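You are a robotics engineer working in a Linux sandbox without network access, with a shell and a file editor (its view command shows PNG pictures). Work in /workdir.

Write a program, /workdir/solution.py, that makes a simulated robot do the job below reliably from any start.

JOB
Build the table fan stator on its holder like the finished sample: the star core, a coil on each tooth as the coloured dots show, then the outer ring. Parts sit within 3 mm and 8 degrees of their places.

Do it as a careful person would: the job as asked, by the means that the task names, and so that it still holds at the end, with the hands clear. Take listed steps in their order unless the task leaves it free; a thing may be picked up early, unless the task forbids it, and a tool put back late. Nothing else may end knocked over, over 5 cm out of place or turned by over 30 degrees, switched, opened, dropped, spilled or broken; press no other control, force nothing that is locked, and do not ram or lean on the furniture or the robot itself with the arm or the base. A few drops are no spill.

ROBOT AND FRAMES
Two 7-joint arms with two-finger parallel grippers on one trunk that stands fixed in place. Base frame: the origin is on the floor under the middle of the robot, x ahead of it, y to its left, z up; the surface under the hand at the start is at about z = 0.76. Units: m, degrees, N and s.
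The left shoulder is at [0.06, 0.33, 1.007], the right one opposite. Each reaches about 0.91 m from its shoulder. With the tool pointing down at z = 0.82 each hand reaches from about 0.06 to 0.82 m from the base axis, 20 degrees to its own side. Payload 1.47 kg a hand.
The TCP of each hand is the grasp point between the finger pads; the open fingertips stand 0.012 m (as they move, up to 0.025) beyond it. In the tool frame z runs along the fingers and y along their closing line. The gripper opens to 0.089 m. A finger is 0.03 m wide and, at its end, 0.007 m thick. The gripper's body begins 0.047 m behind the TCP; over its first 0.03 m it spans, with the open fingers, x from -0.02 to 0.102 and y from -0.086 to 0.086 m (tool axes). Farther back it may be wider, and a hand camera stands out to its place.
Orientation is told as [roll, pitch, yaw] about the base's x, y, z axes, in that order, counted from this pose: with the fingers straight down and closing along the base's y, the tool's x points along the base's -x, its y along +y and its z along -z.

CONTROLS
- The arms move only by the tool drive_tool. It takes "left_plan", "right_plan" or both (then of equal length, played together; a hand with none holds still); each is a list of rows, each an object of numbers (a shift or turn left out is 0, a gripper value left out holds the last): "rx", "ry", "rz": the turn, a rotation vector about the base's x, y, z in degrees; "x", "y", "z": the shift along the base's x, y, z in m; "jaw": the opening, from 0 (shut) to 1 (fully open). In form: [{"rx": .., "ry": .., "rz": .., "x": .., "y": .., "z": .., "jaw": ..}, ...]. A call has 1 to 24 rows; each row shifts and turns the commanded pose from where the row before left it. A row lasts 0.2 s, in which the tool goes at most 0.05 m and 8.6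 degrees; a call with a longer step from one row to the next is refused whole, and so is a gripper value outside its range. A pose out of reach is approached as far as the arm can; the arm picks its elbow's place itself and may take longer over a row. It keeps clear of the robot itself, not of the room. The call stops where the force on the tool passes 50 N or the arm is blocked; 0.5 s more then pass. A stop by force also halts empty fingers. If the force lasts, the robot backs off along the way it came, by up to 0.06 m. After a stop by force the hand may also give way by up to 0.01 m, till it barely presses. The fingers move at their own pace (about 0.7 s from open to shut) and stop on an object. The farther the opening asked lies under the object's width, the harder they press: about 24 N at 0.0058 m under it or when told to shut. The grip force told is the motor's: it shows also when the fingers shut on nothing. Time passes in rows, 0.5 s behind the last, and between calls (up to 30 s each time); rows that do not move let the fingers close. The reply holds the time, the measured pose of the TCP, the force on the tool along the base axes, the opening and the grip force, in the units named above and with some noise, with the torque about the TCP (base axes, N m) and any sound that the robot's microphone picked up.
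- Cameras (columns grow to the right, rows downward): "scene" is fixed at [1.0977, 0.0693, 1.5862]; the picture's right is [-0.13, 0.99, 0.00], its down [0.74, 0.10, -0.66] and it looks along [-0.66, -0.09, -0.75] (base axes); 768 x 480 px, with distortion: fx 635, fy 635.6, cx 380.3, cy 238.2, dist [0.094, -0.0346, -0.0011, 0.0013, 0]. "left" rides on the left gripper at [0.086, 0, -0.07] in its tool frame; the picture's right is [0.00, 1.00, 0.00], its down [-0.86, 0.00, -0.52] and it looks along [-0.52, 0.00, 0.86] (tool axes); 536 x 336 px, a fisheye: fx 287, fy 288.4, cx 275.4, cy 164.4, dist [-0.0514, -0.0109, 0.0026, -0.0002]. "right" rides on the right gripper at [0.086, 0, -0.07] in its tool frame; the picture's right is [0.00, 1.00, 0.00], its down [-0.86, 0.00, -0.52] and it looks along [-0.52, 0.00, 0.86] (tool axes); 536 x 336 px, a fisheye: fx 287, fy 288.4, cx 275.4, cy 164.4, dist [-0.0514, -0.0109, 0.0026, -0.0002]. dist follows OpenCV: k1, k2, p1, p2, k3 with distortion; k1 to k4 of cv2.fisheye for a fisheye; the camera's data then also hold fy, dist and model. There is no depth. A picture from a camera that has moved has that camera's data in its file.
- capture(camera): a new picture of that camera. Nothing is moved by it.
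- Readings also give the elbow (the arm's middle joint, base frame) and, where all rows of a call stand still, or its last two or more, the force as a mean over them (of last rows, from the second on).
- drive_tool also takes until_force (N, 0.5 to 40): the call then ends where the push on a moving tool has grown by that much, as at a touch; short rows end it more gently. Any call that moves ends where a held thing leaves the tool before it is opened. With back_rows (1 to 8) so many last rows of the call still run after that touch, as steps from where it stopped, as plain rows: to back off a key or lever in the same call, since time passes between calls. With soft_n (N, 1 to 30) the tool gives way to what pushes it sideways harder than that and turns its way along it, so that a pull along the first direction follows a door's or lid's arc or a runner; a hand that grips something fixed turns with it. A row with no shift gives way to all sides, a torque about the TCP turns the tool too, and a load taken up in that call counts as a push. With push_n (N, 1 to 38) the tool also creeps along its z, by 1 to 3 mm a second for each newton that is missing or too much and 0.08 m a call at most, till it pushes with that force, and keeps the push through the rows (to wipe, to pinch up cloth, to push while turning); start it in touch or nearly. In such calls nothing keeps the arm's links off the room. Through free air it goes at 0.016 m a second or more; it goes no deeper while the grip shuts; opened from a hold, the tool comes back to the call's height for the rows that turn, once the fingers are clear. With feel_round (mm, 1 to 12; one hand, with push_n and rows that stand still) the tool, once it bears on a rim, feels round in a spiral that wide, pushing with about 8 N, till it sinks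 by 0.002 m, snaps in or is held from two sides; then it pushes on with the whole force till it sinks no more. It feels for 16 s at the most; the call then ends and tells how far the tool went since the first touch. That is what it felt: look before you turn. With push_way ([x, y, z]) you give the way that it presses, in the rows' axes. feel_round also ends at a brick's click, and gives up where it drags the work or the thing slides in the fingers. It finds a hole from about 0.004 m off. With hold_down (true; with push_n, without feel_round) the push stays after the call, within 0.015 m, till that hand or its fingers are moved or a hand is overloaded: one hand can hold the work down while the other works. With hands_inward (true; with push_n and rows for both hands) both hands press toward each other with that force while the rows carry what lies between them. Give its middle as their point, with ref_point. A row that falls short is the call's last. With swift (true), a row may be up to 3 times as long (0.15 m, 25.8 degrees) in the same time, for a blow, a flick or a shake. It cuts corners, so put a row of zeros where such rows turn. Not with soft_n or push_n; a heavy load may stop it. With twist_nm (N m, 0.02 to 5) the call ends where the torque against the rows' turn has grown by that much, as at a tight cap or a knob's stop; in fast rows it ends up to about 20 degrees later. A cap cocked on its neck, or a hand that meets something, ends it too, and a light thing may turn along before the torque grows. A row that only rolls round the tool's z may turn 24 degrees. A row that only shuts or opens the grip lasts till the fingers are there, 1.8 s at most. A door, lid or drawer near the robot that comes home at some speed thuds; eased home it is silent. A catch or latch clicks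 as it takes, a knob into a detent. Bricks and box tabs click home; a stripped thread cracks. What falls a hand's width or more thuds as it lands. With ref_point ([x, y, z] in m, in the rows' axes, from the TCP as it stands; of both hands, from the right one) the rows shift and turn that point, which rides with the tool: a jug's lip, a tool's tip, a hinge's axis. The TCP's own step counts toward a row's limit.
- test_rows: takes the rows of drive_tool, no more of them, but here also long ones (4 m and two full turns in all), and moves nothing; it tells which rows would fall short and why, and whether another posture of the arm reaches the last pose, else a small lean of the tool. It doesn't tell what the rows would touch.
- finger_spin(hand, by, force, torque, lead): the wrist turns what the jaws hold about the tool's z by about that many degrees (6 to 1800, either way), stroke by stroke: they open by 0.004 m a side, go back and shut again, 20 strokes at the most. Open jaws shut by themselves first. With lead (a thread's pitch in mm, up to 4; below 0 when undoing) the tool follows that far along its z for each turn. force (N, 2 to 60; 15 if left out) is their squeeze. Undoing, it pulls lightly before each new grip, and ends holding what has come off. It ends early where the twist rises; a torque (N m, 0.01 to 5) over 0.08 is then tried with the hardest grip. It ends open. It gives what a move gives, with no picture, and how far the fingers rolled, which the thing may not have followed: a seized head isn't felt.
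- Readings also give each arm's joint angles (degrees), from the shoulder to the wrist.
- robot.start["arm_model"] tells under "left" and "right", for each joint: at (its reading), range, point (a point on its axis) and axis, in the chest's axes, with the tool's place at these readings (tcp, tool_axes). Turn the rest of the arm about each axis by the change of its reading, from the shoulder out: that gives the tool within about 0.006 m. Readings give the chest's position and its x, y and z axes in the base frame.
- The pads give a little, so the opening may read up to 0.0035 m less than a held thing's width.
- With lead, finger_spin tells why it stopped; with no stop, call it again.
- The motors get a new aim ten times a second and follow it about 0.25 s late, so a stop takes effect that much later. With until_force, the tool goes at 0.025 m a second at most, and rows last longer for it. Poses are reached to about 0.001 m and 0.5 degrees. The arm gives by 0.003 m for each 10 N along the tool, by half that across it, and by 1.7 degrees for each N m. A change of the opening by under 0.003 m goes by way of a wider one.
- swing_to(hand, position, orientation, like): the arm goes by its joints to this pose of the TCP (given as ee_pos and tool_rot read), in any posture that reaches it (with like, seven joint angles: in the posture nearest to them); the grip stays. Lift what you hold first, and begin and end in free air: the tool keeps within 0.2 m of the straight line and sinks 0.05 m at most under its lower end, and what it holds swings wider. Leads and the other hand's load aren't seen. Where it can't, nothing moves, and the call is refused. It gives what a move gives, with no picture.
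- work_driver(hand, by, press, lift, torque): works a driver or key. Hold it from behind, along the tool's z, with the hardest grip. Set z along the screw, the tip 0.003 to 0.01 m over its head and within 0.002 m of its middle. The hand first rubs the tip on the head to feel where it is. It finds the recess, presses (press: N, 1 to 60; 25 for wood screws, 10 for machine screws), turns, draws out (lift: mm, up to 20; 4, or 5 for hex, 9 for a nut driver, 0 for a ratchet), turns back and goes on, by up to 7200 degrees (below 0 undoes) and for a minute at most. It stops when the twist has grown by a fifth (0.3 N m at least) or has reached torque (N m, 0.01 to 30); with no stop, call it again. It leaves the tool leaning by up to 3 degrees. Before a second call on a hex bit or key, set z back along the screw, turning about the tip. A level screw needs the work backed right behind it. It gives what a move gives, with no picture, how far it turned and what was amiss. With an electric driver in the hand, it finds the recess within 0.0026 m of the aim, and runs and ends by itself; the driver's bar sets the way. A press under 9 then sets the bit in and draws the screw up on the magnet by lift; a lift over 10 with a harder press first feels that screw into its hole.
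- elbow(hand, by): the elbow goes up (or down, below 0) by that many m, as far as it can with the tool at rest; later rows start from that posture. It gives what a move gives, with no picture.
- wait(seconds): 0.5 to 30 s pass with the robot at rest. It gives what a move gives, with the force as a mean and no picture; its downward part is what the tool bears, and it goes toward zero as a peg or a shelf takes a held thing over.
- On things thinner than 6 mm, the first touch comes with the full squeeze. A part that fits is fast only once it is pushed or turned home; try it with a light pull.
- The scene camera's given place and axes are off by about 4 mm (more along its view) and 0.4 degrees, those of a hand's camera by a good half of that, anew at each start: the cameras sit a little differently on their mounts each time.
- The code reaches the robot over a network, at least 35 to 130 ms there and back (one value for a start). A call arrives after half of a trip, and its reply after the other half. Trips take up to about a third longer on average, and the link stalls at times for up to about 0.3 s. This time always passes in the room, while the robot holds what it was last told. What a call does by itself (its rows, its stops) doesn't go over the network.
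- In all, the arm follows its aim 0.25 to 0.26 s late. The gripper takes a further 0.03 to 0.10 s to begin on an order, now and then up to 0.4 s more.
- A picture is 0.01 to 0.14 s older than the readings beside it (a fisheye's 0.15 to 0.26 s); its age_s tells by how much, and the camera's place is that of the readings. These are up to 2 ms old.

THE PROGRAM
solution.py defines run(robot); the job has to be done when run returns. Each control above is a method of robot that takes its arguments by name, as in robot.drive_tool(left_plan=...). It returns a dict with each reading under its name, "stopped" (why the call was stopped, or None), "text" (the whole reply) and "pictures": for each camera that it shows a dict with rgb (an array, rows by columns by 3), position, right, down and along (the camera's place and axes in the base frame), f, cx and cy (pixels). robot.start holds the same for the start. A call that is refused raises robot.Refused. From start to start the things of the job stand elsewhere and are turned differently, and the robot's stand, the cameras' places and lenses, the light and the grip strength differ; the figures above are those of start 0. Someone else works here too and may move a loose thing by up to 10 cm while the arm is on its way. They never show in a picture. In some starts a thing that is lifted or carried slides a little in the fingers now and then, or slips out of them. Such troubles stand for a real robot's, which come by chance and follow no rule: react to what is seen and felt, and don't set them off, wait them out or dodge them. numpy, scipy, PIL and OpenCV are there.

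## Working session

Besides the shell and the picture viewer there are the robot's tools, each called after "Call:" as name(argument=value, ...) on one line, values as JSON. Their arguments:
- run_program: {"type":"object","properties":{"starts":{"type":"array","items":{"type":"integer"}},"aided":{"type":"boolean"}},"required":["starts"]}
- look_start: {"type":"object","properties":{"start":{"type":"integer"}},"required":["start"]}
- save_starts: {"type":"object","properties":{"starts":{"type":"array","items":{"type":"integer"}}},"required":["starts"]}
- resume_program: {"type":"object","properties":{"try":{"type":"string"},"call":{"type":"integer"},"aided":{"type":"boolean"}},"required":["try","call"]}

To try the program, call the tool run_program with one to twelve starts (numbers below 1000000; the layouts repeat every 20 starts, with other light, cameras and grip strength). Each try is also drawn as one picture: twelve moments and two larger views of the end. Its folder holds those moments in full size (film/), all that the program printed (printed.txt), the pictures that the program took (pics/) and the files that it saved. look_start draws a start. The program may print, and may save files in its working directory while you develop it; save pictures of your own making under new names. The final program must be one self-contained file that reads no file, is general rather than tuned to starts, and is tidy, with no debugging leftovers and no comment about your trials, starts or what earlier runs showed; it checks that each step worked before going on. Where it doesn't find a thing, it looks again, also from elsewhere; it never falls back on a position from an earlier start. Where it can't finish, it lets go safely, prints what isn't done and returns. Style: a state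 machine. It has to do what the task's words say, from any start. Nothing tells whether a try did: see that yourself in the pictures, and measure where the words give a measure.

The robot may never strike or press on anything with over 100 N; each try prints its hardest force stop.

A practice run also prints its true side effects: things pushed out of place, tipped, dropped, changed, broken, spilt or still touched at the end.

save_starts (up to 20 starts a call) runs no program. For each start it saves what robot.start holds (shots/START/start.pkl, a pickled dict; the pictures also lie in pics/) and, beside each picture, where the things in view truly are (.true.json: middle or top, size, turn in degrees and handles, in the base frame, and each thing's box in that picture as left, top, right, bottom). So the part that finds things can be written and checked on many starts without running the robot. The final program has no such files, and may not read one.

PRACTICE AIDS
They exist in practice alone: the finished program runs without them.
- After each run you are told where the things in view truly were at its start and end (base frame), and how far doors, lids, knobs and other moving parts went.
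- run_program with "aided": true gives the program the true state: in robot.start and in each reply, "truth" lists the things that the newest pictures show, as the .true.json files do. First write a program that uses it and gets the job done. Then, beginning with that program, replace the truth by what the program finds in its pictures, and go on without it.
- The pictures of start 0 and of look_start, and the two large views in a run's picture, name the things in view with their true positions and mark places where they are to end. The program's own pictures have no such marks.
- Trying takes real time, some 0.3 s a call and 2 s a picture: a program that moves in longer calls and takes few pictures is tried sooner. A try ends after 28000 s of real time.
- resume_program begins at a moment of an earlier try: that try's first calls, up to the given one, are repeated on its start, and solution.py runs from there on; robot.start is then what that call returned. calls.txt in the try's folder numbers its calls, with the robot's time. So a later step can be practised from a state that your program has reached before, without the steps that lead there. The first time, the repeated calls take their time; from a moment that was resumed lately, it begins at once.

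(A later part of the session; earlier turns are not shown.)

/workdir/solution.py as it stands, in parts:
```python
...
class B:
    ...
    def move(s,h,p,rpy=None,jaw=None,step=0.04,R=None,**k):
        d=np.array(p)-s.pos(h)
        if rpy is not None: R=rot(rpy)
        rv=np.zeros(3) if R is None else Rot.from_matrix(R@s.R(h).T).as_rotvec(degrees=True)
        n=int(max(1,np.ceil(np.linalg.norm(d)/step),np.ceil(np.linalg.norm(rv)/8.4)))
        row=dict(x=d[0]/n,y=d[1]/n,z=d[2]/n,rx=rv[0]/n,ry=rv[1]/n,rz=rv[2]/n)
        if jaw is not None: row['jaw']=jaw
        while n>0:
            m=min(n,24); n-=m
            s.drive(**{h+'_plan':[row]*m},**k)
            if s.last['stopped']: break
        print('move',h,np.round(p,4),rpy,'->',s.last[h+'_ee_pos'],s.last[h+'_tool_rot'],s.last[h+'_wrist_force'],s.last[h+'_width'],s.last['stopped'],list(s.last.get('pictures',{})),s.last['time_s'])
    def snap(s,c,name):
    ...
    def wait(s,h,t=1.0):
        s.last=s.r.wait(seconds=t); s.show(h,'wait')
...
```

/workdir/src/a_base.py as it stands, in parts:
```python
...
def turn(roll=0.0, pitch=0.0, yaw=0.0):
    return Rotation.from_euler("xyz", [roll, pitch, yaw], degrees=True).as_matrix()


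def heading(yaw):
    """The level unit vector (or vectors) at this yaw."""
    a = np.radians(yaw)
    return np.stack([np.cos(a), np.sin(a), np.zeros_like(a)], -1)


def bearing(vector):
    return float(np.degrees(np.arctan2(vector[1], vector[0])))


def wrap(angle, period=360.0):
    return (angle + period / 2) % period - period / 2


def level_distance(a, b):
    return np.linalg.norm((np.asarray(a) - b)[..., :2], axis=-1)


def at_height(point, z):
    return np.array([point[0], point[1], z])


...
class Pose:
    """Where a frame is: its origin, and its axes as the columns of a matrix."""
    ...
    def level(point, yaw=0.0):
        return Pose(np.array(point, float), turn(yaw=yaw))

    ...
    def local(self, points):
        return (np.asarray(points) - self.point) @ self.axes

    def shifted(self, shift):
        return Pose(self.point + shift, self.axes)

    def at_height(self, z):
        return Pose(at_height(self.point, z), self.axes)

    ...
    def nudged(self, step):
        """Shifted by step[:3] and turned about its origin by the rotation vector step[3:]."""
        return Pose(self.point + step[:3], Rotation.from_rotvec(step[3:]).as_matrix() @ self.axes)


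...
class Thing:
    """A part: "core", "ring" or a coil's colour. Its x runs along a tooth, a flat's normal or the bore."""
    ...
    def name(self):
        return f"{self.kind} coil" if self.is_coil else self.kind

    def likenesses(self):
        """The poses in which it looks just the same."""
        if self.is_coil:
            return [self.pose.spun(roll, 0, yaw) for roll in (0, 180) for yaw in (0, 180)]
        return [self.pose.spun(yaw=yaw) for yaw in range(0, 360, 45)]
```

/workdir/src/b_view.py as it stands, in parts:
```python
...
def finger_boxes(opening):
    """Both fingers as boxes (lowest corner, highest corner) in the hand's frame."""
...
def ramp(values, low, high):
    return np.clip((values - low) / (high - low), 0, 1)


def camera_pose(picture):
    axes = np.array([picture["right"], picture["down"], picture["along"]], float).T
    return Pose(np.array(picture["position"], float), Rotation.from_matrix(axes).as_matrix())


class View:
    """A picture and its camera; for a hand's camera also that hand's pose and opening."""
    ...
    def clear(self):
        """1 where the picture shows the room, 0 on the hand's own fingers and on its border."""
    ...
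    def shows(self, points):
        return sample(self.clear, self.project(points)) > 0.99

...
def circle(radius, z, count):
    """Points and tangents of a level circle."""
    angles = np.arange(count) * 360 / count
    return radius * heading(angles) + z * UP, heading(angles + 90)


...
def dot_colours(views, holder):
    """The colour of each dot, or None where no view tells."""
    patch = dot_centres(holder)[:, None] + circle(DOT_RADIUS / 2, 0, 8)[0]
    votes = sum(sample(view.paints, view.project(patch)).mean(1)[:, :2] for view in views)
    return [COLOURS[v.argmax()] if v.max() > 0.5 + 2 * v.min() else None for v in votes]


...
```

```bash
cd /workdir && cat > src/d_arm.py <<'E'
# ------------------------------------------------------------------ the arms

REACH = 0.712                       # from the shoulder to the wrist, seen from above
WRIST = 0.247                       # from the TCP back to the wrist
TWIST_LIMITS = (22.0, 338.0)
TRAVEL_HEIGHT = TABLE + 0.145       # the gripper's body passes over all that stands on the bench
BODY_BOXES = np.array([[[-0.025, -0.070, 0.047], [0.025, 0.070, 0.080]],
                       [[-0.045, -0.070, 0.080], [0.045, 0.070, 0.260]],
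                       [[-0.115, -0.030, 0.055], [-0.020, 0.030, 0.120]]])


class Trouble(Exception):
    """A step did not work; the job goes on with a fresh look."""


class Arm:
    """Moves one hand to poses in the base frame, and takes its pictures."""

    def __init__(self, robot, name):
        self.robot, self.name, self.readings = robot, name, robot.start
        self.side = 1 if name == "left" else -1
        chest = Pose(np.array(robot.start["chest position"]), np.array(robot.start["chest axes"]).T)
        self.shoulder = chest.place(robot.start["arm_model"][name]["point"][0])
        self.mount = self.pose.inverse @ camera_pose(robot.start["pictures"][name])
        self.aim = self.pose
        self.holding = None         # the width of what the fingers hold
        self.parked = False

    def reading(self, what):
        return self.readings[f"{self.name}_{what}"]

    @property
    def pose(self):
        return Pose(np.array(self.reading("ee_pos"), float), turn(*self.reading("tool_rot")))

    # -- what it can reach

    def azimuth(self, point):
        return bearing(point - self.shoulder)

    def twist(self, pose):
        """How far the last joint is wound from its stop, about."""
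        return (self.side * (pose.yaw - self.azimuth(pose.point))) % 360

    def twisted(self, point, twist):
        """The fingers-down pose at this point with the last joint wound so far."""
        return Pose.level(point, self.azimuth(point) + self.side * twist)

    def stretch(self, pose):
        return level_distance(pose.place(WRIST * UP), self.shoulder)

    def reaches(self, pose):
        return 0.2 < self.stretch(pose) < REACH and TWIST_LIMITS[0] < self.twist(pose) < TWIST_LIMITS[1]

    def nearest(self, pose):
        """The pose within easy reach that is nearest to this one."""
        excess = max(0.0, self.stretch(pose) - (REACH - 0.01))
        pose = pose.shifted(-excess * heading(self.azimuth(pose.point)))
        twist = self.twist(pose)
        correction = turn(yaw=self.side * (np.clip(twist, *TWIST_LIMITS) - twist))
        return Pose(pose.point, correction @ pose.axes)

    # -- moving

    def rows(self, start, end, step):
        """The rows from one pose to another; the last joint never passes its stop."""
        yaws = [self.azimuth(p.point) + self.side * self.twist(p) for p in (start, end)]
        leans = [Rotation.from_matrix(turn(yaw=-yaw) @ p.axes).as_rotvec(degrees=True)
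                 for yaw, p in zip(yaws, (start, end))]
        shift, swing = end.point - start.point, np.hypot(yaws[1] - yaws[0], np.linalg.norm(leans[1] - leans[0]))
        count = int(np.ceil(max(np.linalg.norm(shift) / step, swing / 8.0, 1)))
        axes = (Rotation.from_euler("z", np.linspace(*yaws, count + 1)[:, None], degrees=True)
                * Rotation.from_rotvec(np.linspace(*leans, count + 1), degrees=True))
        return [dict(zip(("x", "y", "z", "rx", "ry", "rz"), map(float, (*shift / count, *rotation))))
                for rotation in (axes[1:] * axes[:-1].inv()).as_rotvec(degrees=True)]

    def drive(self, rows, **options):
        """Plays the rows; tells whether they all ran."""
        for first in range(0, len(rows), 24):
            self.readings = self.robot.drive_tool(**{f"{self.name}_plan": rows[first:first + 24]}, **options)
            if self.readings["stopped"]:
                self.aim = self.pose
                break
        self.parked = False
        if self.holding and self.reading("width") < self.holding / 2:
            self.holding = None
            raise Trouble("the part slipped out of the fingers")
        return not self.readings["stopped"]

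    def send(self, poses, step, opening=None, **options):
        rows = [row for a, b in zip([self.aim, *poses], poses) for row in self.rows(a, b, step)]
        if opening is not None:
            rows[0]["jaw"] = float(opening / FULL_OPENING)
        self.aim = poses[-1]
        return self.drive(rows, **options)

    def learn(self, share=0.3):
        """Lets the remembered aim follow the measured pose, so that no error adds up."""
        error = Rotation.from_matrix(self.pose.axes @ self.aim.axes.T).as_rotvec()
        self.aim = self.aim.nudged(share * np.concatenate([self.pose.point - self.aim.point, error]))

    def go(self, *poses, opening=None, step=0.04):
        """A move through free air."""
        if not self.send(poses, step, opening):
            raise Trouble(f"the {self.name} arm was stopped: {self.readings['stopped']}")
        error = poses[-1].inverse @ self.pose
        if np.linalg.norm(error.point) > 0.008 or abs(wrap(error.yaw)) > 4 or error.tilt > 4:
            self.aim = self.pose
            raise Trouble(f"the {self.name} arm fell short")
        self.learn()

    def feel(self, pose, force, step=0.004):
        """A slow move that ends at a touch; tells whether it came through untouched."""
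        through = self.send([pose], step, until_force=force)
        if through:
            self.learn()
        return through

    def settle(self, pose, watch=(1, 1, 1), tolerance=0.0004):
        """Small corrections until the hand is at the pose, along those of its axes that are watched."""
        for attempt in range(8):
            error = pose.point - self.pose.point
            if np.abs(error @ pose.axes * watch).max() < tolerance * (1 + attempt / 6):
                return
            self.send([Pose(self.aim.point + 0.7 * error, pose.axes)], 0.004)

    def rise(self, z):
        if self.aim.point[2] < z - 0.002:
            self.go(self.aim.at_height(z), step=0.025)

    def travel(self, pose, opening=None):
        """Takes the empty hand to the pose, over everything on the bench."""
        self.rise(min(TRAVEL_HEIGHT, pose.point[2]))
        if abs(self.reading("joint angles")[2]) > 45:
            self.readings = self.robot.elbow(hand=self.name, by=0.15)
            self.aim = self.pose
        way = [self.aim.at_height(max(self.aim.point[2], TRAVEL_HEIGHT)),
               pose.at_height(max(pose.point[2], TRAVEL_HEIGHT))]
        near = level_distance(pose.point, self.aim.point) < 0.04 and abs(self.twist(pose) - self.twist(self.aim)) < 20
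        self.go(*([] if near else way), pose, opening=opening)

    @property
    def rest(self):
        return self.twisted(np.array([0.40, self.side * 0.55, 1.0]), 90)

    def unwind(self):
        """Swings to the rest pose in the elbow-up posture that all other moves count on."""
        rest = self.rest
        like = [-self.side * self.azimuth(rest.point), 0, 0, 110, 0, 70, -90]
        self.readings = self.robot.swing_to(hand=self.name, position=rest.point.tolist(),
                                            orientation=[0, 0, wrap(rest.yaw)], like=like)
        self.aim, self.parked = self.pose, True

    def park(self):
        if not self.parked:
            self.rise(self.rest.point[2])
            self.go(self.rest)
            self.parked = True

    # -- fingers and camera

    def open(self, opening):
        self.holding = None
        self.drive([{"jaw": float(opening / FULL_OPENING)}])

    def close_on(self, width):
        """Shuts the fingers; tells whether they hold something of this width."""
        self.drive([{"jaw": 0.0}])
        held = abs(self.reading("width") - width) < 0.0035
        self.holding = width if held else None
        return held

    def look(self):
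        self.readings = self.robot.wait(seconds=0.5)
        picture = self.robot.capture(camera=self.name)["pictures"][self.name]
        return View(picture, self.pose @ self.mount, self.pose, self.reading("width"))


E
cat > src/e_plan.py <<'E'
# ------------------------------------------------------------------ choosing how to move a part

CARRY_FOOT = TABLE + 0.054          # a carried part's underside clears the stator and the sample
COIL_ENTRY = 0.0635                 # a coil is set on the plate this far out, then slid inward
BLOCKED = 100.0


@dataclass(frozen=True, eq=False)
class Grasp:
    held: Pose                      # the part in the hand's frame
    width: float                    # of what lies between the fingers
    opening: float                  # of the fingers on their way down


GRASPS = {
    "core": [Grasp(Pose.level((0, side * 0.0345, -0.022)), 0.0345, 0.050) for side in (1, -1)],
    "ring": [Grasp(Pose.level((0, side * 0.0562, -0.021)), 0.008, 0.026) for side in (1, -1)],
    "coil": [Grasp(Pose.level((-0.011, 0, -0.0287)), COIL[1], 0.033)],
}


@dataclass(frozen=True, eq=False)
class Move:
    cost: float
    arm: Arm
    thing: Thing                    # as it is known
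    start: Pose                     # that one of its likenesses which the grasp refers to
    grasp: Grasp
    goal: Pose
    tooth: int = None

    @property
    def pick(self):
        return self.start @ self.grasp.held.inverse


def column(centre, radius, top):
    """Points on the skin of something round that stands on the table."""
    count = max(8, int(radius / 0.0006))
    return np.concatenate([circle(r, z, count)[0] for z in np.arange(top, TABLE, -0.008)
                           for r in (radius, radius * 0.7)]) + at_height(centre, 0)


def skin(thing):
    """Points on a part's surface."""
    if thing.is_coil:
        points = np.array(list(itertools.product(*(np.linspace(-s / 2, s / 2, 5) for s in COIL))))
    else:
        radii = (CORE_BORE, CORE_TIP) if thing.kind == "core" else (RING_BORE, RING_RADIUS)
        points = np.concatenate([circle(r, z, 72)[0] for r in radii for z in (-STACK / 2, 0, STACK / 2)])
    return thing.pose.place(points)


def gap(hand, boxes, points):
    """The least distance from the points to boxes that ride on the hand."""
    points = hand.local(points[level_distance(points, hand.point) < 0.3])[:, None]
    outside = np.maximum(np.maximum(boxes[:, 0] - points, points - boxes[:, 1]), 0)
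    return np.linalg.norm(outside, axis=-1).min(initial=1.0)


def pose_cost(arm, hand, opening, obstacles):
    """What speaks against putting the hand there: inf out of reach, BLOCKED where it would hit."""
    if not arm.reaches(hand):
        return np.inf
    fingers, body = gap(hand, finger_boxes(opening), obstacles), gap(hand, BODY_BOXES, obstacles)
    strain = ramp(arm.stretch(hand), 0.64, REACH) + ramp(abs(arm.twist(hand) - 180), 140, 160) / 2
    return (strain + 3 * ramp(fingers, 0.008, 0.0015) + 3 * ramp(body, 0.04, 0.0)
            + BLOCKED * (fingers < 0.0015))


E
cat > src/f_job.py <<'E'
# ------------------------------------------------------------------ the job

class State(Enum):
    FIND_HOLDER = auto()
    CALIBRATE = auto()
    SURVEY = auto()
    CHOOSE = auto()
    APPROACH = auto()
    GRASP = auto()
    CARRY = auto()
    SEAT_CORE = auto()
    SEAT_COIL = auto()
    SEAT_RING = auto()
    RECOVER = auto()
    FINISH = auto()
    END = auto()


class Job:
    """The state machine: each state is the method of the same name, which returns the next state."""

    def __init__(self, robot):
        self.robot = robot
        self.arms = [Arm(robot, "right"), Arm(robot, "left")]
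        self.arm = self.arms[0]
        self.holder = None
        self.colours = []           # of the dots, counted round from the holder's x
        self.fixed = np.zeros((0, 3))
        self.loose = []
        self.core = self.ring = None
        self.filled = set()
        self.move = self.held = None
        self.troubles = 0

    def run(self):
        state = State.FIND_HOLDER
        while state is not State.END:
            try:
                state = getattr(self, state.name.lower())()
            except Trouble as trouble:
                print(f"{state.name.lower()}: {trouble}")
                state = State.RECOVER

    def use(self, arm):
        if arm is not self.arm:
            self.arm.park()
        self.arm = arm
        return arm

    # -- finding things

    def find_holder(self):
        views = [View(p) for p in self.robot.start["pictures"].values()]
        self.holder = next(filter(None, map(find_holder, views)), None)
        for arm in self.arms:
            arm.unwind()
        return State.CALIBRATE

    def calibrate(self):
        poses, all_views = [], []
        for arm in self.arms:
            self.use(arm)
            views, sightings = [], []
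            for twist, offset in ((45, (-0.02, 0.05, -0.135)), (135, (-0.045, -0.01, -0.075)),
                                  (225, (-0.02, -0.05, -0.135)), (315, (-0.045, 0.01, -0.075))):
                hand = arm.twisted(self.holder.point, twist)
                arm.travel(arm.nearest(hand.shifted(-hand.axes @ offset)), opening=FULL_OPENING)
                view = arm.look()
                sighting = find_holder(view, self.holder.point[:2], (0.03, 0.03))
                if sighting:
                    views.append(view)
                    sightings.append(sighting)
            pose, arm.mount = calibrate(views, sightings, arm.mount)
            poses.append(pose)
            all_views += views
            self.holder = pose
            self.overlook(arm)
        self.holder = Pose.level((poses[0].point + poses[1].point) / 2,
                                 poses[0].yaw + wrap(poses[1].yaw - poses[0].yaw, 45) / 2)
        self.colours = dot_colours(all_views, self.holder)
        print("holder", self.holder.point, self.holder.yaw, self.colours, poses[0].point - poses[1].point, [p.yaw for p in poses])
        return State.CHOOSE

    def overlook(self, arm):
        point = at_height(self.holder.point + (-0.075, arm.side * 0.2, 0), TABLE + 0.28)
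        arm.travel(arm.nearest(arm.twisted(point, 25)), opening=0.0)
        self.note(arm.look())

    def survey(self):
        for arm in sorted(self.arms, key=lambda a: a is not self.arm):
            self.overlook(self.use(arm))
        return State.CHOOSE

    # -- choosing

    def obstacles(self, but):
        parts = [t for t in self.loose if t is not but]
        return np.concatenate([self.fixed, column(self.holder.point, PLATE_RADIUS, PLATE), *map(skin, parts)])

    def seat(self, tooth, radius=COIL_SEAT):
        """Where a coil belongs on this tooth."""
        yaw = self.core.yaw + 45.0 * tooth
        return Pose.level(at_height(self.core.point + radius * heading(yaw), SEAT), yaw)

    def moves(self, thing, goals, tooth=None):
        """Every way of taking the thing to one of the goals."""
        obstacles = self.obstacles(thing)
        for arm, grasp in itertools.product(self.arms, GRASPS["coil" if thing.is_coil else thing.kind]):
            def costs(poses):
                hands = [p @ grasp.held.inverse for p in poses if p.tilt < 25]
                return [(pose_cost(arm, h, grasp.opening, obstacles), h) for h in hands]

            for (a, pick), (b, place) in itertools.product(costs(thing.likenesses()), costs(goals)):
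                effort = (3 * level_distance(pick.point, place.point) + 0.3 * (arm is not self.arm)
                          + abs(arm.twist(pick) - arm.twist(place)) / 360)
                yield Move(a + b + effort, arm, thing, pick @ grasp.held, grasp, place @ grasp.held, tooth)

    def choose(self):
        def cheapest(moves):
            return min(moves, key=lambda move: move.cost)

        if self.ring:
            return State.FINISH
        if self.core and len(self.filled) < 8:
            coils = [t for t in self.loose if t.is_coil and t.pose.tilt < 10]
            teeth = [k for k in range(8) if k not in self.filled]
            table = {(i, j): cheapest(self.moves(coil, [self.seat(k, COIL_ENTRY)], k))
                     for i, coil in enumerate(coils) for j, k in enumerate(teeth) if self.colours[k] == coil.kind}
            if not table:
                return State.FINISH
            costs = np.full((len(coils), len(teeth)), 1e4)
            for pair, move in table.items():
                costs[pair] = min(move.cost, 5 * BLOCKED)
            self.move = cheapest(table[pair] for pair in zip(*linear_sum_assignment(costs)) if pair in table)
        else:
            kind = "ring" if self.core else "core"
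            thing = next((t for t in self.loose if t.kind == kind), None)
            if not thing:
                return State.FINISH
            goal = Thing(kind, (self.core or self.holder).at_height(SEAT))
            self.move = cheapest(self.moves(thing, goal.likenesses()))
        print("move", self.move.arm.name, self.move.thing.name, self.move.start.point, round(self.move.start.yaw), self.move.tooth, round(self.move.cost, 2))
        return State.APPROACH if self.move.cost < BLOCKED else State.FINISH

    # -- fetching

    def approach(self):
        arm = self.use(self.move.arm)
        views = []
        for lift, ahead, allowed in ((0.070, 0.02, 0.012), (0.030, 0.0, 0.004)):
            above = self.move.pick.shifted(lift * UP + ahead * self.move.pick.axes[:, 0])
            arm.travel(arm.nearest(above), opening=self.move.grasp.opening)
            views.append(arm.look())
            thing = self.locate(views, Thing(self.move.thing.kind, self.move.start))
            if thing is None:
                raise Trouble(f"the {self.move.thing.name} is not where it was")
            self.loose = [thing if t is self.move.thing else t for t in self.loose]
            before = self.move.pick
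            self.move = replace(self.move, thing=thing, start=thing.pose)
            if level_distance(before.point, self.move.pick.point) > allowed or not arm.reaches(self.move.pick):
                print("   moved", level_distance(before.point, self.move.pick.point))
                return State.CHOOSE
        return State.GRASP

    def grasp(self):
        arm, move = self.arm, self.move
        if not arm.feel(move.pick, force=5):
            raise Trouble(f"the fingers touched something on their way to the {move.thing.name}")
        arm.settle(move.pick, tolerance=0.0006)
        if not arm.close_on(move.grasp.width):
            raise Trouble(f"the fingers did not get the {move.thing.name}")
        held = arm.pose.inverse @ move.start
        self.held = Pose(np.where((True, False, True), held.point, move.grasp.held.point), move.grasp.held.axes)
        self.loose = [t for t in self.loose if t is not move.thing]
        return State.CARRY

    def hand_for(self, pose):
        return pose @ self.held.inverse

    def carry(self):
        arm, move = self.arm, self.move
        half = COIL[2] / 2 if move.thing.is_coil else STACK / 2
        end = self.hand_for(move.goal.at_height(CARRY_FOOT + half))
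        arm.go(arm.aim.at_height(end.point[2]), step=0.015)
        arm.go(end, step=0.03)
        return {"core": State.SEAT_CORE, "ring": State.SEAT_RING}.get(move.thing.kind, State.SEAT_COIL)

    def check_grip(self):
        view = self.arm.look()
        thing = self.locate_held(view, Thing(self.move.thing.kind, view.hand @ self.held))
        if thing:
            held = view.hand.inverse @ thing.pose
            print("   held shift", (held.point - self.held.point) * 1000, Rotation.from_matrix(held.axes @ self.held.axes.T).as_rotvec(degrees=True), self.arm.reading("width"))
            if np.linalg.norm(held.point - self.held.point) > 0.0012:
                self.held = held

    # -- seating

    def seat_core(self):
        arm, goal = self.arm, self.move.goal
        self.check_grip()
        above = self.hand_for(goal.at_height(POST_TOP + STACK / 2 + 0.004))
        arm.go(above, step=0.01)
        arm.settle(above, watch=(1, 1, 0))
        arm.feel(arm.aim.shifted(-0.0105 * UP), force=8, step=0.002)
        foot = (arm.pose @ self.held).point[2] - STACK / 2
        print("   core foot", foot, arm.readings["stopped"])
        arm.open(0.044)
        arm.rise(TABLE + 0.11)
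        core = self.locate([arm.look()], Thing("core", goal))
        if core is None or abs(core.pose.point[2] - SEAT) > 0.0015:
            raise Trouble("the core did not go down on its post")
        self.core = Pose.level(at_height(self.holder.point, SEAT), self.holder.yaw + wrap(core.pose.yaw - self.holder.yaw, 45))
        return State.CHOOSE

    def seat_coil(self):
        arm, tooth = self.arm, self.move.tooth
        self.check_grip()
        entry = self.hand_for(self.seat(tooth, COIL_ENTRY).shifted(0.0003 * UP))
        arm.go(entry.shifted(0.019 * UP), step=0.015)
        print("   landed", arm.feel(entry, force=4))
        arm.settle(entry, watch=(0.3, 1, 1))
        inward = -entry.axes[:, 0]
        arm.feel(arm.aim.shifted((COIL_ENTRY - COIL_SEAT + 0.003) * inward), force=8, step=0.002)
        short = self.seat(tooth).local((arm.pose @ self.held).point)
        print("   pushed", short * 1000, arm.readings["stopped"], arm.reading("wrist_force"))
        arm.open(COIL[1] + 0.005)
        arm.rise(TABLE + 0.10)
        coil = self.locate([arm.look()], Thing(self.move.thing.kind, self.seat(tooth)))
        if coil is None or np.linalg.norm(coil.pose.point - self.seat(tooth).point) > 0.002:
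            raise Trouble("the coil is not home")
        self.filled.add(tooth)
        return State.CHOOSE

    def seat_ring(self):
        arm, goal = self.arm, self.move.goal
        self.check_grip()
        above = self.hand_for(goal.at_height(PLATE + COIL[2] + STACK / 2 + 0.004))
        arm.go(above, step=0.01)
        arm.settle(above, watch=(1, 1, 0))
        arm.look()
        arm.feel(arm.aim.shifted(-0.0115 * UP), force=5, step=0.002)
        print("   ring foot", (arm.pose @ self.held).point[2] - STACK / 2, arm.readings["stopped"])
        arm.look()
        arm.open(0.02)
        arm.rise(TABLE + 0.13)
        ring = self.locate([arm.look()], Thing("ring", goal))
        print("   ring", ring and (ring.pose.point - goal.point, ring.pose.tilt))
        self.ring = goal
        return State.CHOOSE

    def recover(self):
        self.troubles += 1
        self.arm.open(self.move.grasp.opening)
        self.arm.rise(TABLE + 0.13)
        self.arm.look()
        return State.SURVEY if self.troubles < 5 else State.FINISH

    def finish(self):
        self.arm.park()
        print("core", bool(self.core), "coils", len(self.filled), "ring", bool(self.ring))
        return State.END


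def run(robot):
    Job(robot).run()
E
cat > dev_log.py <<'E'


# ---------------- dev logging
import pickle as _pk, time as _time, traceback as _tb
np.set_printoptions(suppress=True, linewidth=200, precision=4)
_LOG = []
_TAG = ['']
class _Spy:
    def __init__(s, r): s.r = r; s.start = r.start; s.Refused = r.Refused; s.n = 0; s.cap = None; s.t = 0
    def __getattr__(s, k):
        def f(**a):
            r = getattr(s.r, k)(**a); s.n += 1; s.t = r.get('time_s', s.t)
            if k == 'capture': s.cap = r
            odd = [x for x in r['text'].split('\n') if any(w in x for w in ('sound', 'heard', 'short', 'reach', 'slid', 'slip', 'left the'))]
            if odd and k != 'test_rows': print('      [%d %s %.1fs %s]' % (s.n, k, s.t, _TAG[0]), odd)
            return r
        return f
_look = Arm.look
def _logged_look(self):
    v = _look(self); v.truth = self.robot.cap.get('truth')
    p = {k: x for k, x in self.robot.cap['pictures'][self.name].items() if k != 'rgb'}
    j = _JOB[0]; m = j.move
    P = lambda p: p and (p.point, p.axes)
    _LOG.append(dict(tag=_TAG[0], call=self.robot.n, arm=self.name, picture=p, png=cv2.imencode('.png', v.rgb[..., ::-1])[1].tobytes(), hand=P(v.hand), mount=P(self.mount), opening=v.opening,
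                     truth=v.truth, holder=P(j.holder), core=P(j.core), filled=set(j.filled), held=P(j.held) if self.holding else None, t=self.robot.t,
                     move=m and dict(kind=m.thing.kind, start=P(m.start), goal=P(m.goal), tooth=m.tooth)))
    return v
Arm.look = _logged_look
def _wrap(name):
    f = getattr(Job, name)
    def g(self):
        _TAG[0] = name
        if name in ('choose', 'survey', 'recover', 'finish'): print('-- %s call %d t=%.0f' % (name, self.robot.n, self.robot.t))
        return f(self)
    setattr(Job, name, g)
for _s in State:
    if _s is not State.END: _wrap(_s.name.lower())
_JOB = []
def run(robot):
    t0 = _time.time(); c0 = _time.process_time()
    job = Job(_Spy(robot)); _JOB[:] = [job]; _LOG.clear()
    try:
        job.run()
    except Exception:
        print(_tb.format_exc())
    finally:
        _pk.dump(_LOG, open('log.pkl', 'wb'))
        print('real %.0f s, cpu %.0f s, robot %.0f s, %d calls, %d looks' % (_time.time() - t0, _time.process_time() - c0, job.robot.t, job.robot.n, len(_LOG)))
E
cat > dev_aid.py <<'E'


# ---------------- dev: truth instead of vision
def _things(truth):
    out = []
    for t in truth:
        k = {'star core': 'core', 'outer ring': 'ring', 'blue coil': 'blue', 'yellow coil': 'yellow'}.get(t['name'])
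        if k:
            if t['tilt'] > 3: print('      tilted', t)
            out.append(Thing(k, Pose(np.array(t['centre'], float), turn(0, t['tilt'] if t['tilt'] > 30 else 0, t['yaw']))))
    return out
def _note(self, view):
    seen = [t for t in _things(view.truth) if not (level_distance(t.pose.point, self.holder.point) < 0.046 and abs(t.pose.point[2] - SEAT) < 0.002)]
    self.loose = [t for t in self.loose if not view.shows(t.pose.point) and not any(level_distance(t.pose.point, s.pose.point) < 0.01 for s in seen)] + seen
    H = self.holder.point
    self.fixed = np.concatenate([column(H + (0.034, 0.325, 0), 0.061, 0.807), column(H + (0.034, 0.325, 0), 0.1, 0.774), column(H + (0.156, -0.266, 0), 0.045, 0.87), column(H + (0.156, -0.266, 0), 0.03, 0.95)])
def _locate(self, views, thing):
    c = [t for t in _things(views[-1].truth) if t.kind == thing.kind and level_distance(t.pose.point, thing.pose.point) < 0.025]
    if not c: return None
    t = min(c, key=lambda t: level_distance(t.pose.point, thing.pose.point))
    return Thing(t.kind, max(t.likenesses(), key=lambda p: np.trace(p.axes.T @ thing.pose.axes)))
Job.note = _note; Job.locate = _locate; Job.locate_held = lambda self, view, thing: _locate(self, [view], thing)
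E
cat > build.sh <<'E'
#!/bin/bash
# build.sh [final|log|aid]
cd /workdir; cat src/[a-f]_*.py > solution.py
case $1 in log) cat dev_log.py >> solution.py;; aid) cat dev_log.py dev_aid.py >> solution.py;; esac
python3 -c "import solution" && wc -l solution.py
E
chmod +x build.sh; ./build.sh aid
```

```text
955 solution.py
```

Call:
run_program(starts=[0], aided=true)

```text
start 0: the program ran to its end; ended at 444 s after 312 calls; force stops 0; side effects: none; picture: runs/011_start0/film.png
truly, at the start (base frame, m): star core middle [0.603, 0.159, 0.77], turned -83.0 degrees; blue coil middle [0.662, 0.071, 0.776], turned -160.0 degrees; blue coil middle [0.557, -0.115, 0.776], turned 178.0 degrees; blue coil middle [0.502, 0.166, 0.776], turned 36.0 degrees; blue coil middle [0.511, 0.309, 0.776], turned -23.0 degrees; yellow coil middle [0.472, -0.083, 0.776], turned -148.0 degrees; yellow coil middle [0.653, -0.081, 0.776], turned 52.0 degrees; yellow coil middle [0.587, -0.198, 0.776], turned -159.0 degrees; yellow coil middle [0.641, -0.187, 0.776], turned -7.0 degrees; outer ring middle [0.594, -0.308, 0.77], turned -101.0 degrees; finished sample stator middle [0.615, 0.322, 0.79], turned -90.0 degrees; oil can middle [0.755, -0.29, 0.853], turned 110.0 degrees
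truly, at the end (base frame, m): star core middle [0.59, 0.0, 0.786], turned -90.0 degrees; blue coil middle [0.633, -0.001, 0.786], turned 179.0 degrees; blue coil middle [0.59, -0.043, 0.786], turned -90.0 degrees; blue coil middle [0.547, -0.001, 0.786], turned 0.0 degrees; blue coil middle [0.591, 0.043, 0.786], turned -90.0 degrees; yellow coil middle [0.621, 0.03, 0.786], turned -136.0 degrees; yellow coil middle [0.621, -0.031, 0.786], turned 135.0 degrees; yellow coil middle [0.56, -0.031, 0.786], turned -135.0 degrees; yellow coil middle [0.56, 0.03, 0.786], turned -45.0 degrees; outer ring middle [0.59, 0.0, 0.786], turned -45.0 degrees; finished sample stator middle [0.615, 0.322, 0.79], turned -90.0 degrees
 -0.0977  0.0907] None [-6.7, 0.4, 1.7]
-- choose call 82 t=128
move right yellow coil [ 0.653 -0.081  0.776] -128 7 0.71
   held shift [0.1644 0.4631 0.1382] [-0.1    -0.0001 -0.1   ] 0.0228
   landed True
   pushed [-0.49   -0.2759  0.3033] None [3.0, -1.6, -0.2]
-- choose call 104 t=161
move right blue coil [ 0.557 -0.115  0.776] -182 6 0.43
   held shift [-0.3056  0.2587  0.2607] [-0.2012 -0.1988  0.7003] 0.023
   landed True
   pushed [-0.29    0.164   0.3619] None [-1.6, -3.6, -0.2]
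-- choose call 128 t=192
move right yellow coil [ 0.587 -0.198  0.776] -159 5 0.49
   held shift [-0.4663  0.1918  0.24  ] [-0.0002 -0.2     0.1   ] 0.0228
   landed True
   pushed [-0.4024  0.3512 -0.0573] None [-4.4, -4.9, 2.9]
-- choose call 150 t=218
move left yellow coil [ 0.472 -0.083  0.776] 32 1 1.27
   held shift [-0.493  -0.4241  0.2592] [ 0.1001 -0.0999 -0.1001] 0.0228
   landed True
   pushed [0.0397 0.3248 0.3   ] None [3.6, 3.2, -0.7]
-- choose call 173 t=250
move left blue coil [0.662 0.071 0.776] 20 0 1.55
   held shift [ 0.4646 -0.4114  0.3015] [-0.0998 -0.1002 -0.1999] 0.0229
   landed True
   pushed [-0.58   -0.34    0.6036] None [5.6, -1.0, -2.0]
-- choose call 196 t=276
move left blue coil [0.511 0.309 0.776] -203 2 1.67
   held shift [0.84   0.3664 0.1355] [-0.1002  0.1999 -0.1002] 0.0229
   landed True
   pushed [-0.99    0.0251  0.9425] None [-1.7, 4.1, -1.7]
-- choose call 217 t=304
move right yellow coil [ 0.641 -0.187  0.776] -187 3 4.24
grasp: the fingers touched something on their way to the yellow coil
-- recover call 226 t=319
-- survey call 230 t=323
-- choose call 239 t=341
move right yellow coil [ 0.641 -0.187  0.776] -187 3 4.24
grasp: the fingers touched something on their way to the yellow coil
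-- recover call 247 t=355
-- survey call 251 t=358
-- choose call 260 t=375
move right yellow coil [ 0.641 -0.187  0.776] -187 3 4.24
      [265 elbow 384.9s approach] ['right hand out of reach, approached as far as the arm can: row 1']
   held shift [ 0.2594 -0.0228  0.3975] [ 0.2002 -0.1998 -0.1003] 0.0227
   landed True
   pushed [-0.9724 -0.0156  0.7071] None [-0.5, 1.6, -1.9]
-- choose call 283 t=408
move right ring [ 0.594 -0.308  0.77 ] -101 None 0.86
   held shift [-0.7078  0.1097 -1.9917] [-0.3     0.0005  0.2   ] 0.0079
   ring foot 0.7959999999999998 None
   ring (array([ 0.    , -0.0005, -0.0002]), 0.0)
-- choose call 310 t=438
-- finish call 310 t=438
core True coils 8 ring True
real 594 s, cpu 4 s, robot 444 s, 312 calls, 62 looks
```

View /workdir/runs/011_start0/film.png

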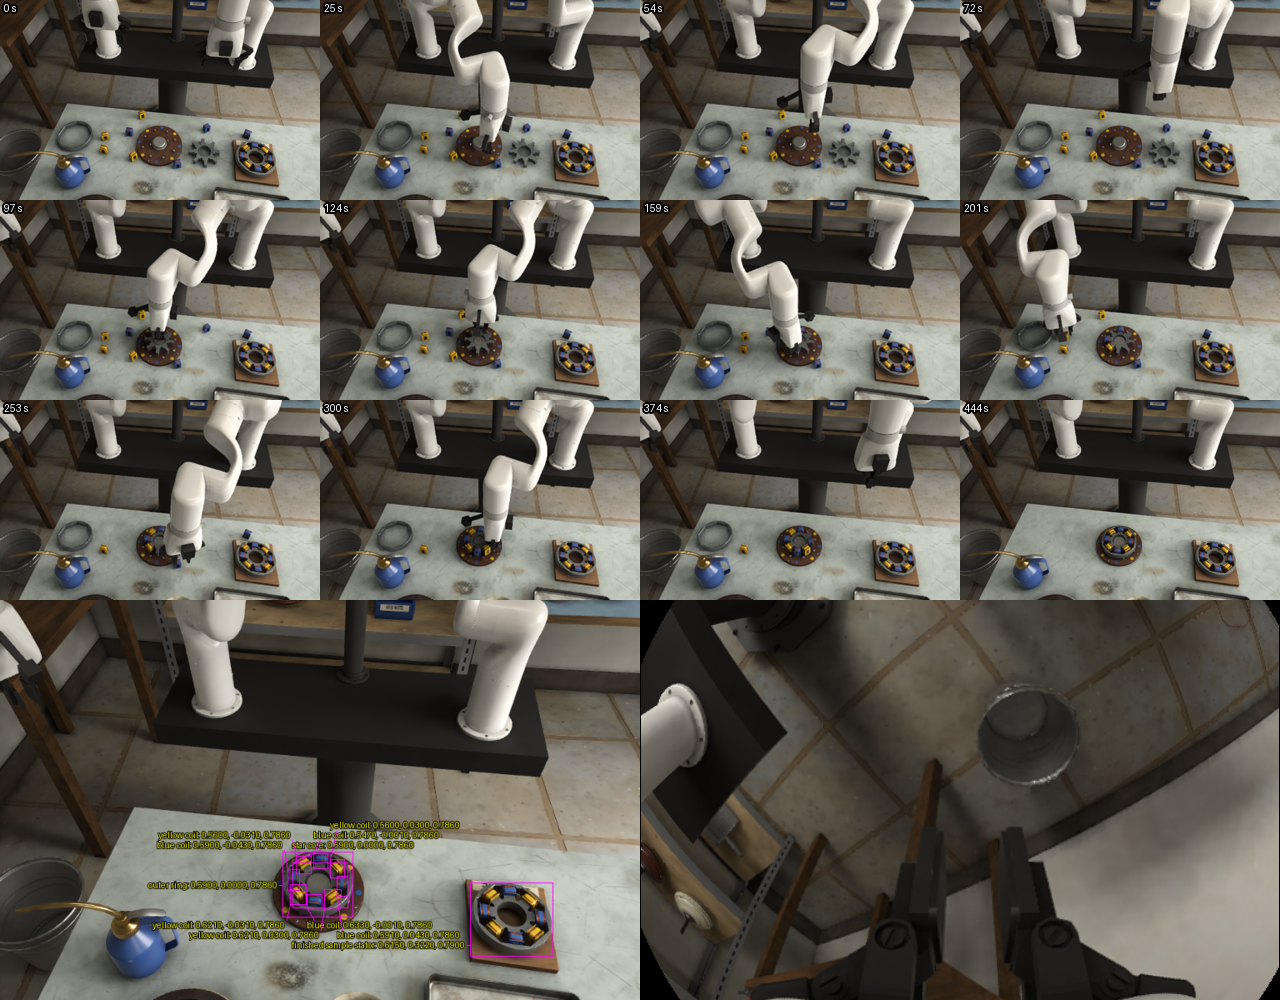

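```bash
cd /workdir && head -22 runs/011_start0/printed.txt | cut -c1-220; sed -n 215,280p runs/011_start0/calls.txt | cut -c1-200 | head -20
```

```text
holder [0.59   0.0005 0.77  ] 0.11950137362299529 ['blue', 'yellow', 'blue', 'yellow', 'blue', 'yellow', 'blue', 'yellow'] [-0.0001  0.      0.    ] [0.030513273278330644, 0.20848947396764572]
-- choose call 39 t=76
move left core [0.603 0.159 0.77 ] -263 None 0.49
   held shift [ 0.3983 -0.4003 -0.7603] [-0.0001  0.1    -0.1   ] 0.0343
   core foot 0.7815595885667954 None
-- choose call 59 t=100
move left blue coil [0.502 0.166 0.776] -144 4 0.54
   held shift [ 0.0857 -0.4763  0.6382] [-0.4    -0.0003 -0.1   ] 0.0227
   landed True
   pushed [ 0.2734 -0.0977  0.0907] None [-6.7, 0.4, 1.7]
-- choose call 82 t=128
move right yellow coil [ 0.653 -0.081  0.776] -128 7 0.71
   held shift [0.1644 0.4631 0.1382] [-0.1    -0.0001 -0.1   ] 0.0228
   landed True
   pushed [-0.49   -0.2759  0.3033] None [3.0, -1.6, -0.2]
-- choose call 104 t=161
move right blue coil [ 0.557 -0.115  0.776] -182 6 0.43
   held shift [-0.3056  0.2587  0.2607] [-0.2012 -0.1988  0.7003] 0.023
   landed True
   pushed [-0.29    0.164   0.3619] None [-1.6, -3.6, -0.2]
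-- choose call 128 t=192
move right yellow coil [ 0.587 -0.198  0.776] -159 5 0.49
215 302.5 s drive_tool
216 303.5 s wait
217 303.6 s capture
218 305.4 s drive_tool
219 308.8 s drive_tool
220 312.8 s drive_tool
221 313.8 s wait
222 313.9 s capture
223 315.7 s drive_tool
224 316.7 s wait
225 316.8 s capture
226 319.2 s drive_tool
227 320.0 s drive_tool
228 322.2 s drive_tool
229 323.3 s wait
230 323.5 s capture
231 324.3 s drive_tool
232 330.1 s drive_tool
233 330.8 s drive_tool
234 331.9 s wait
```

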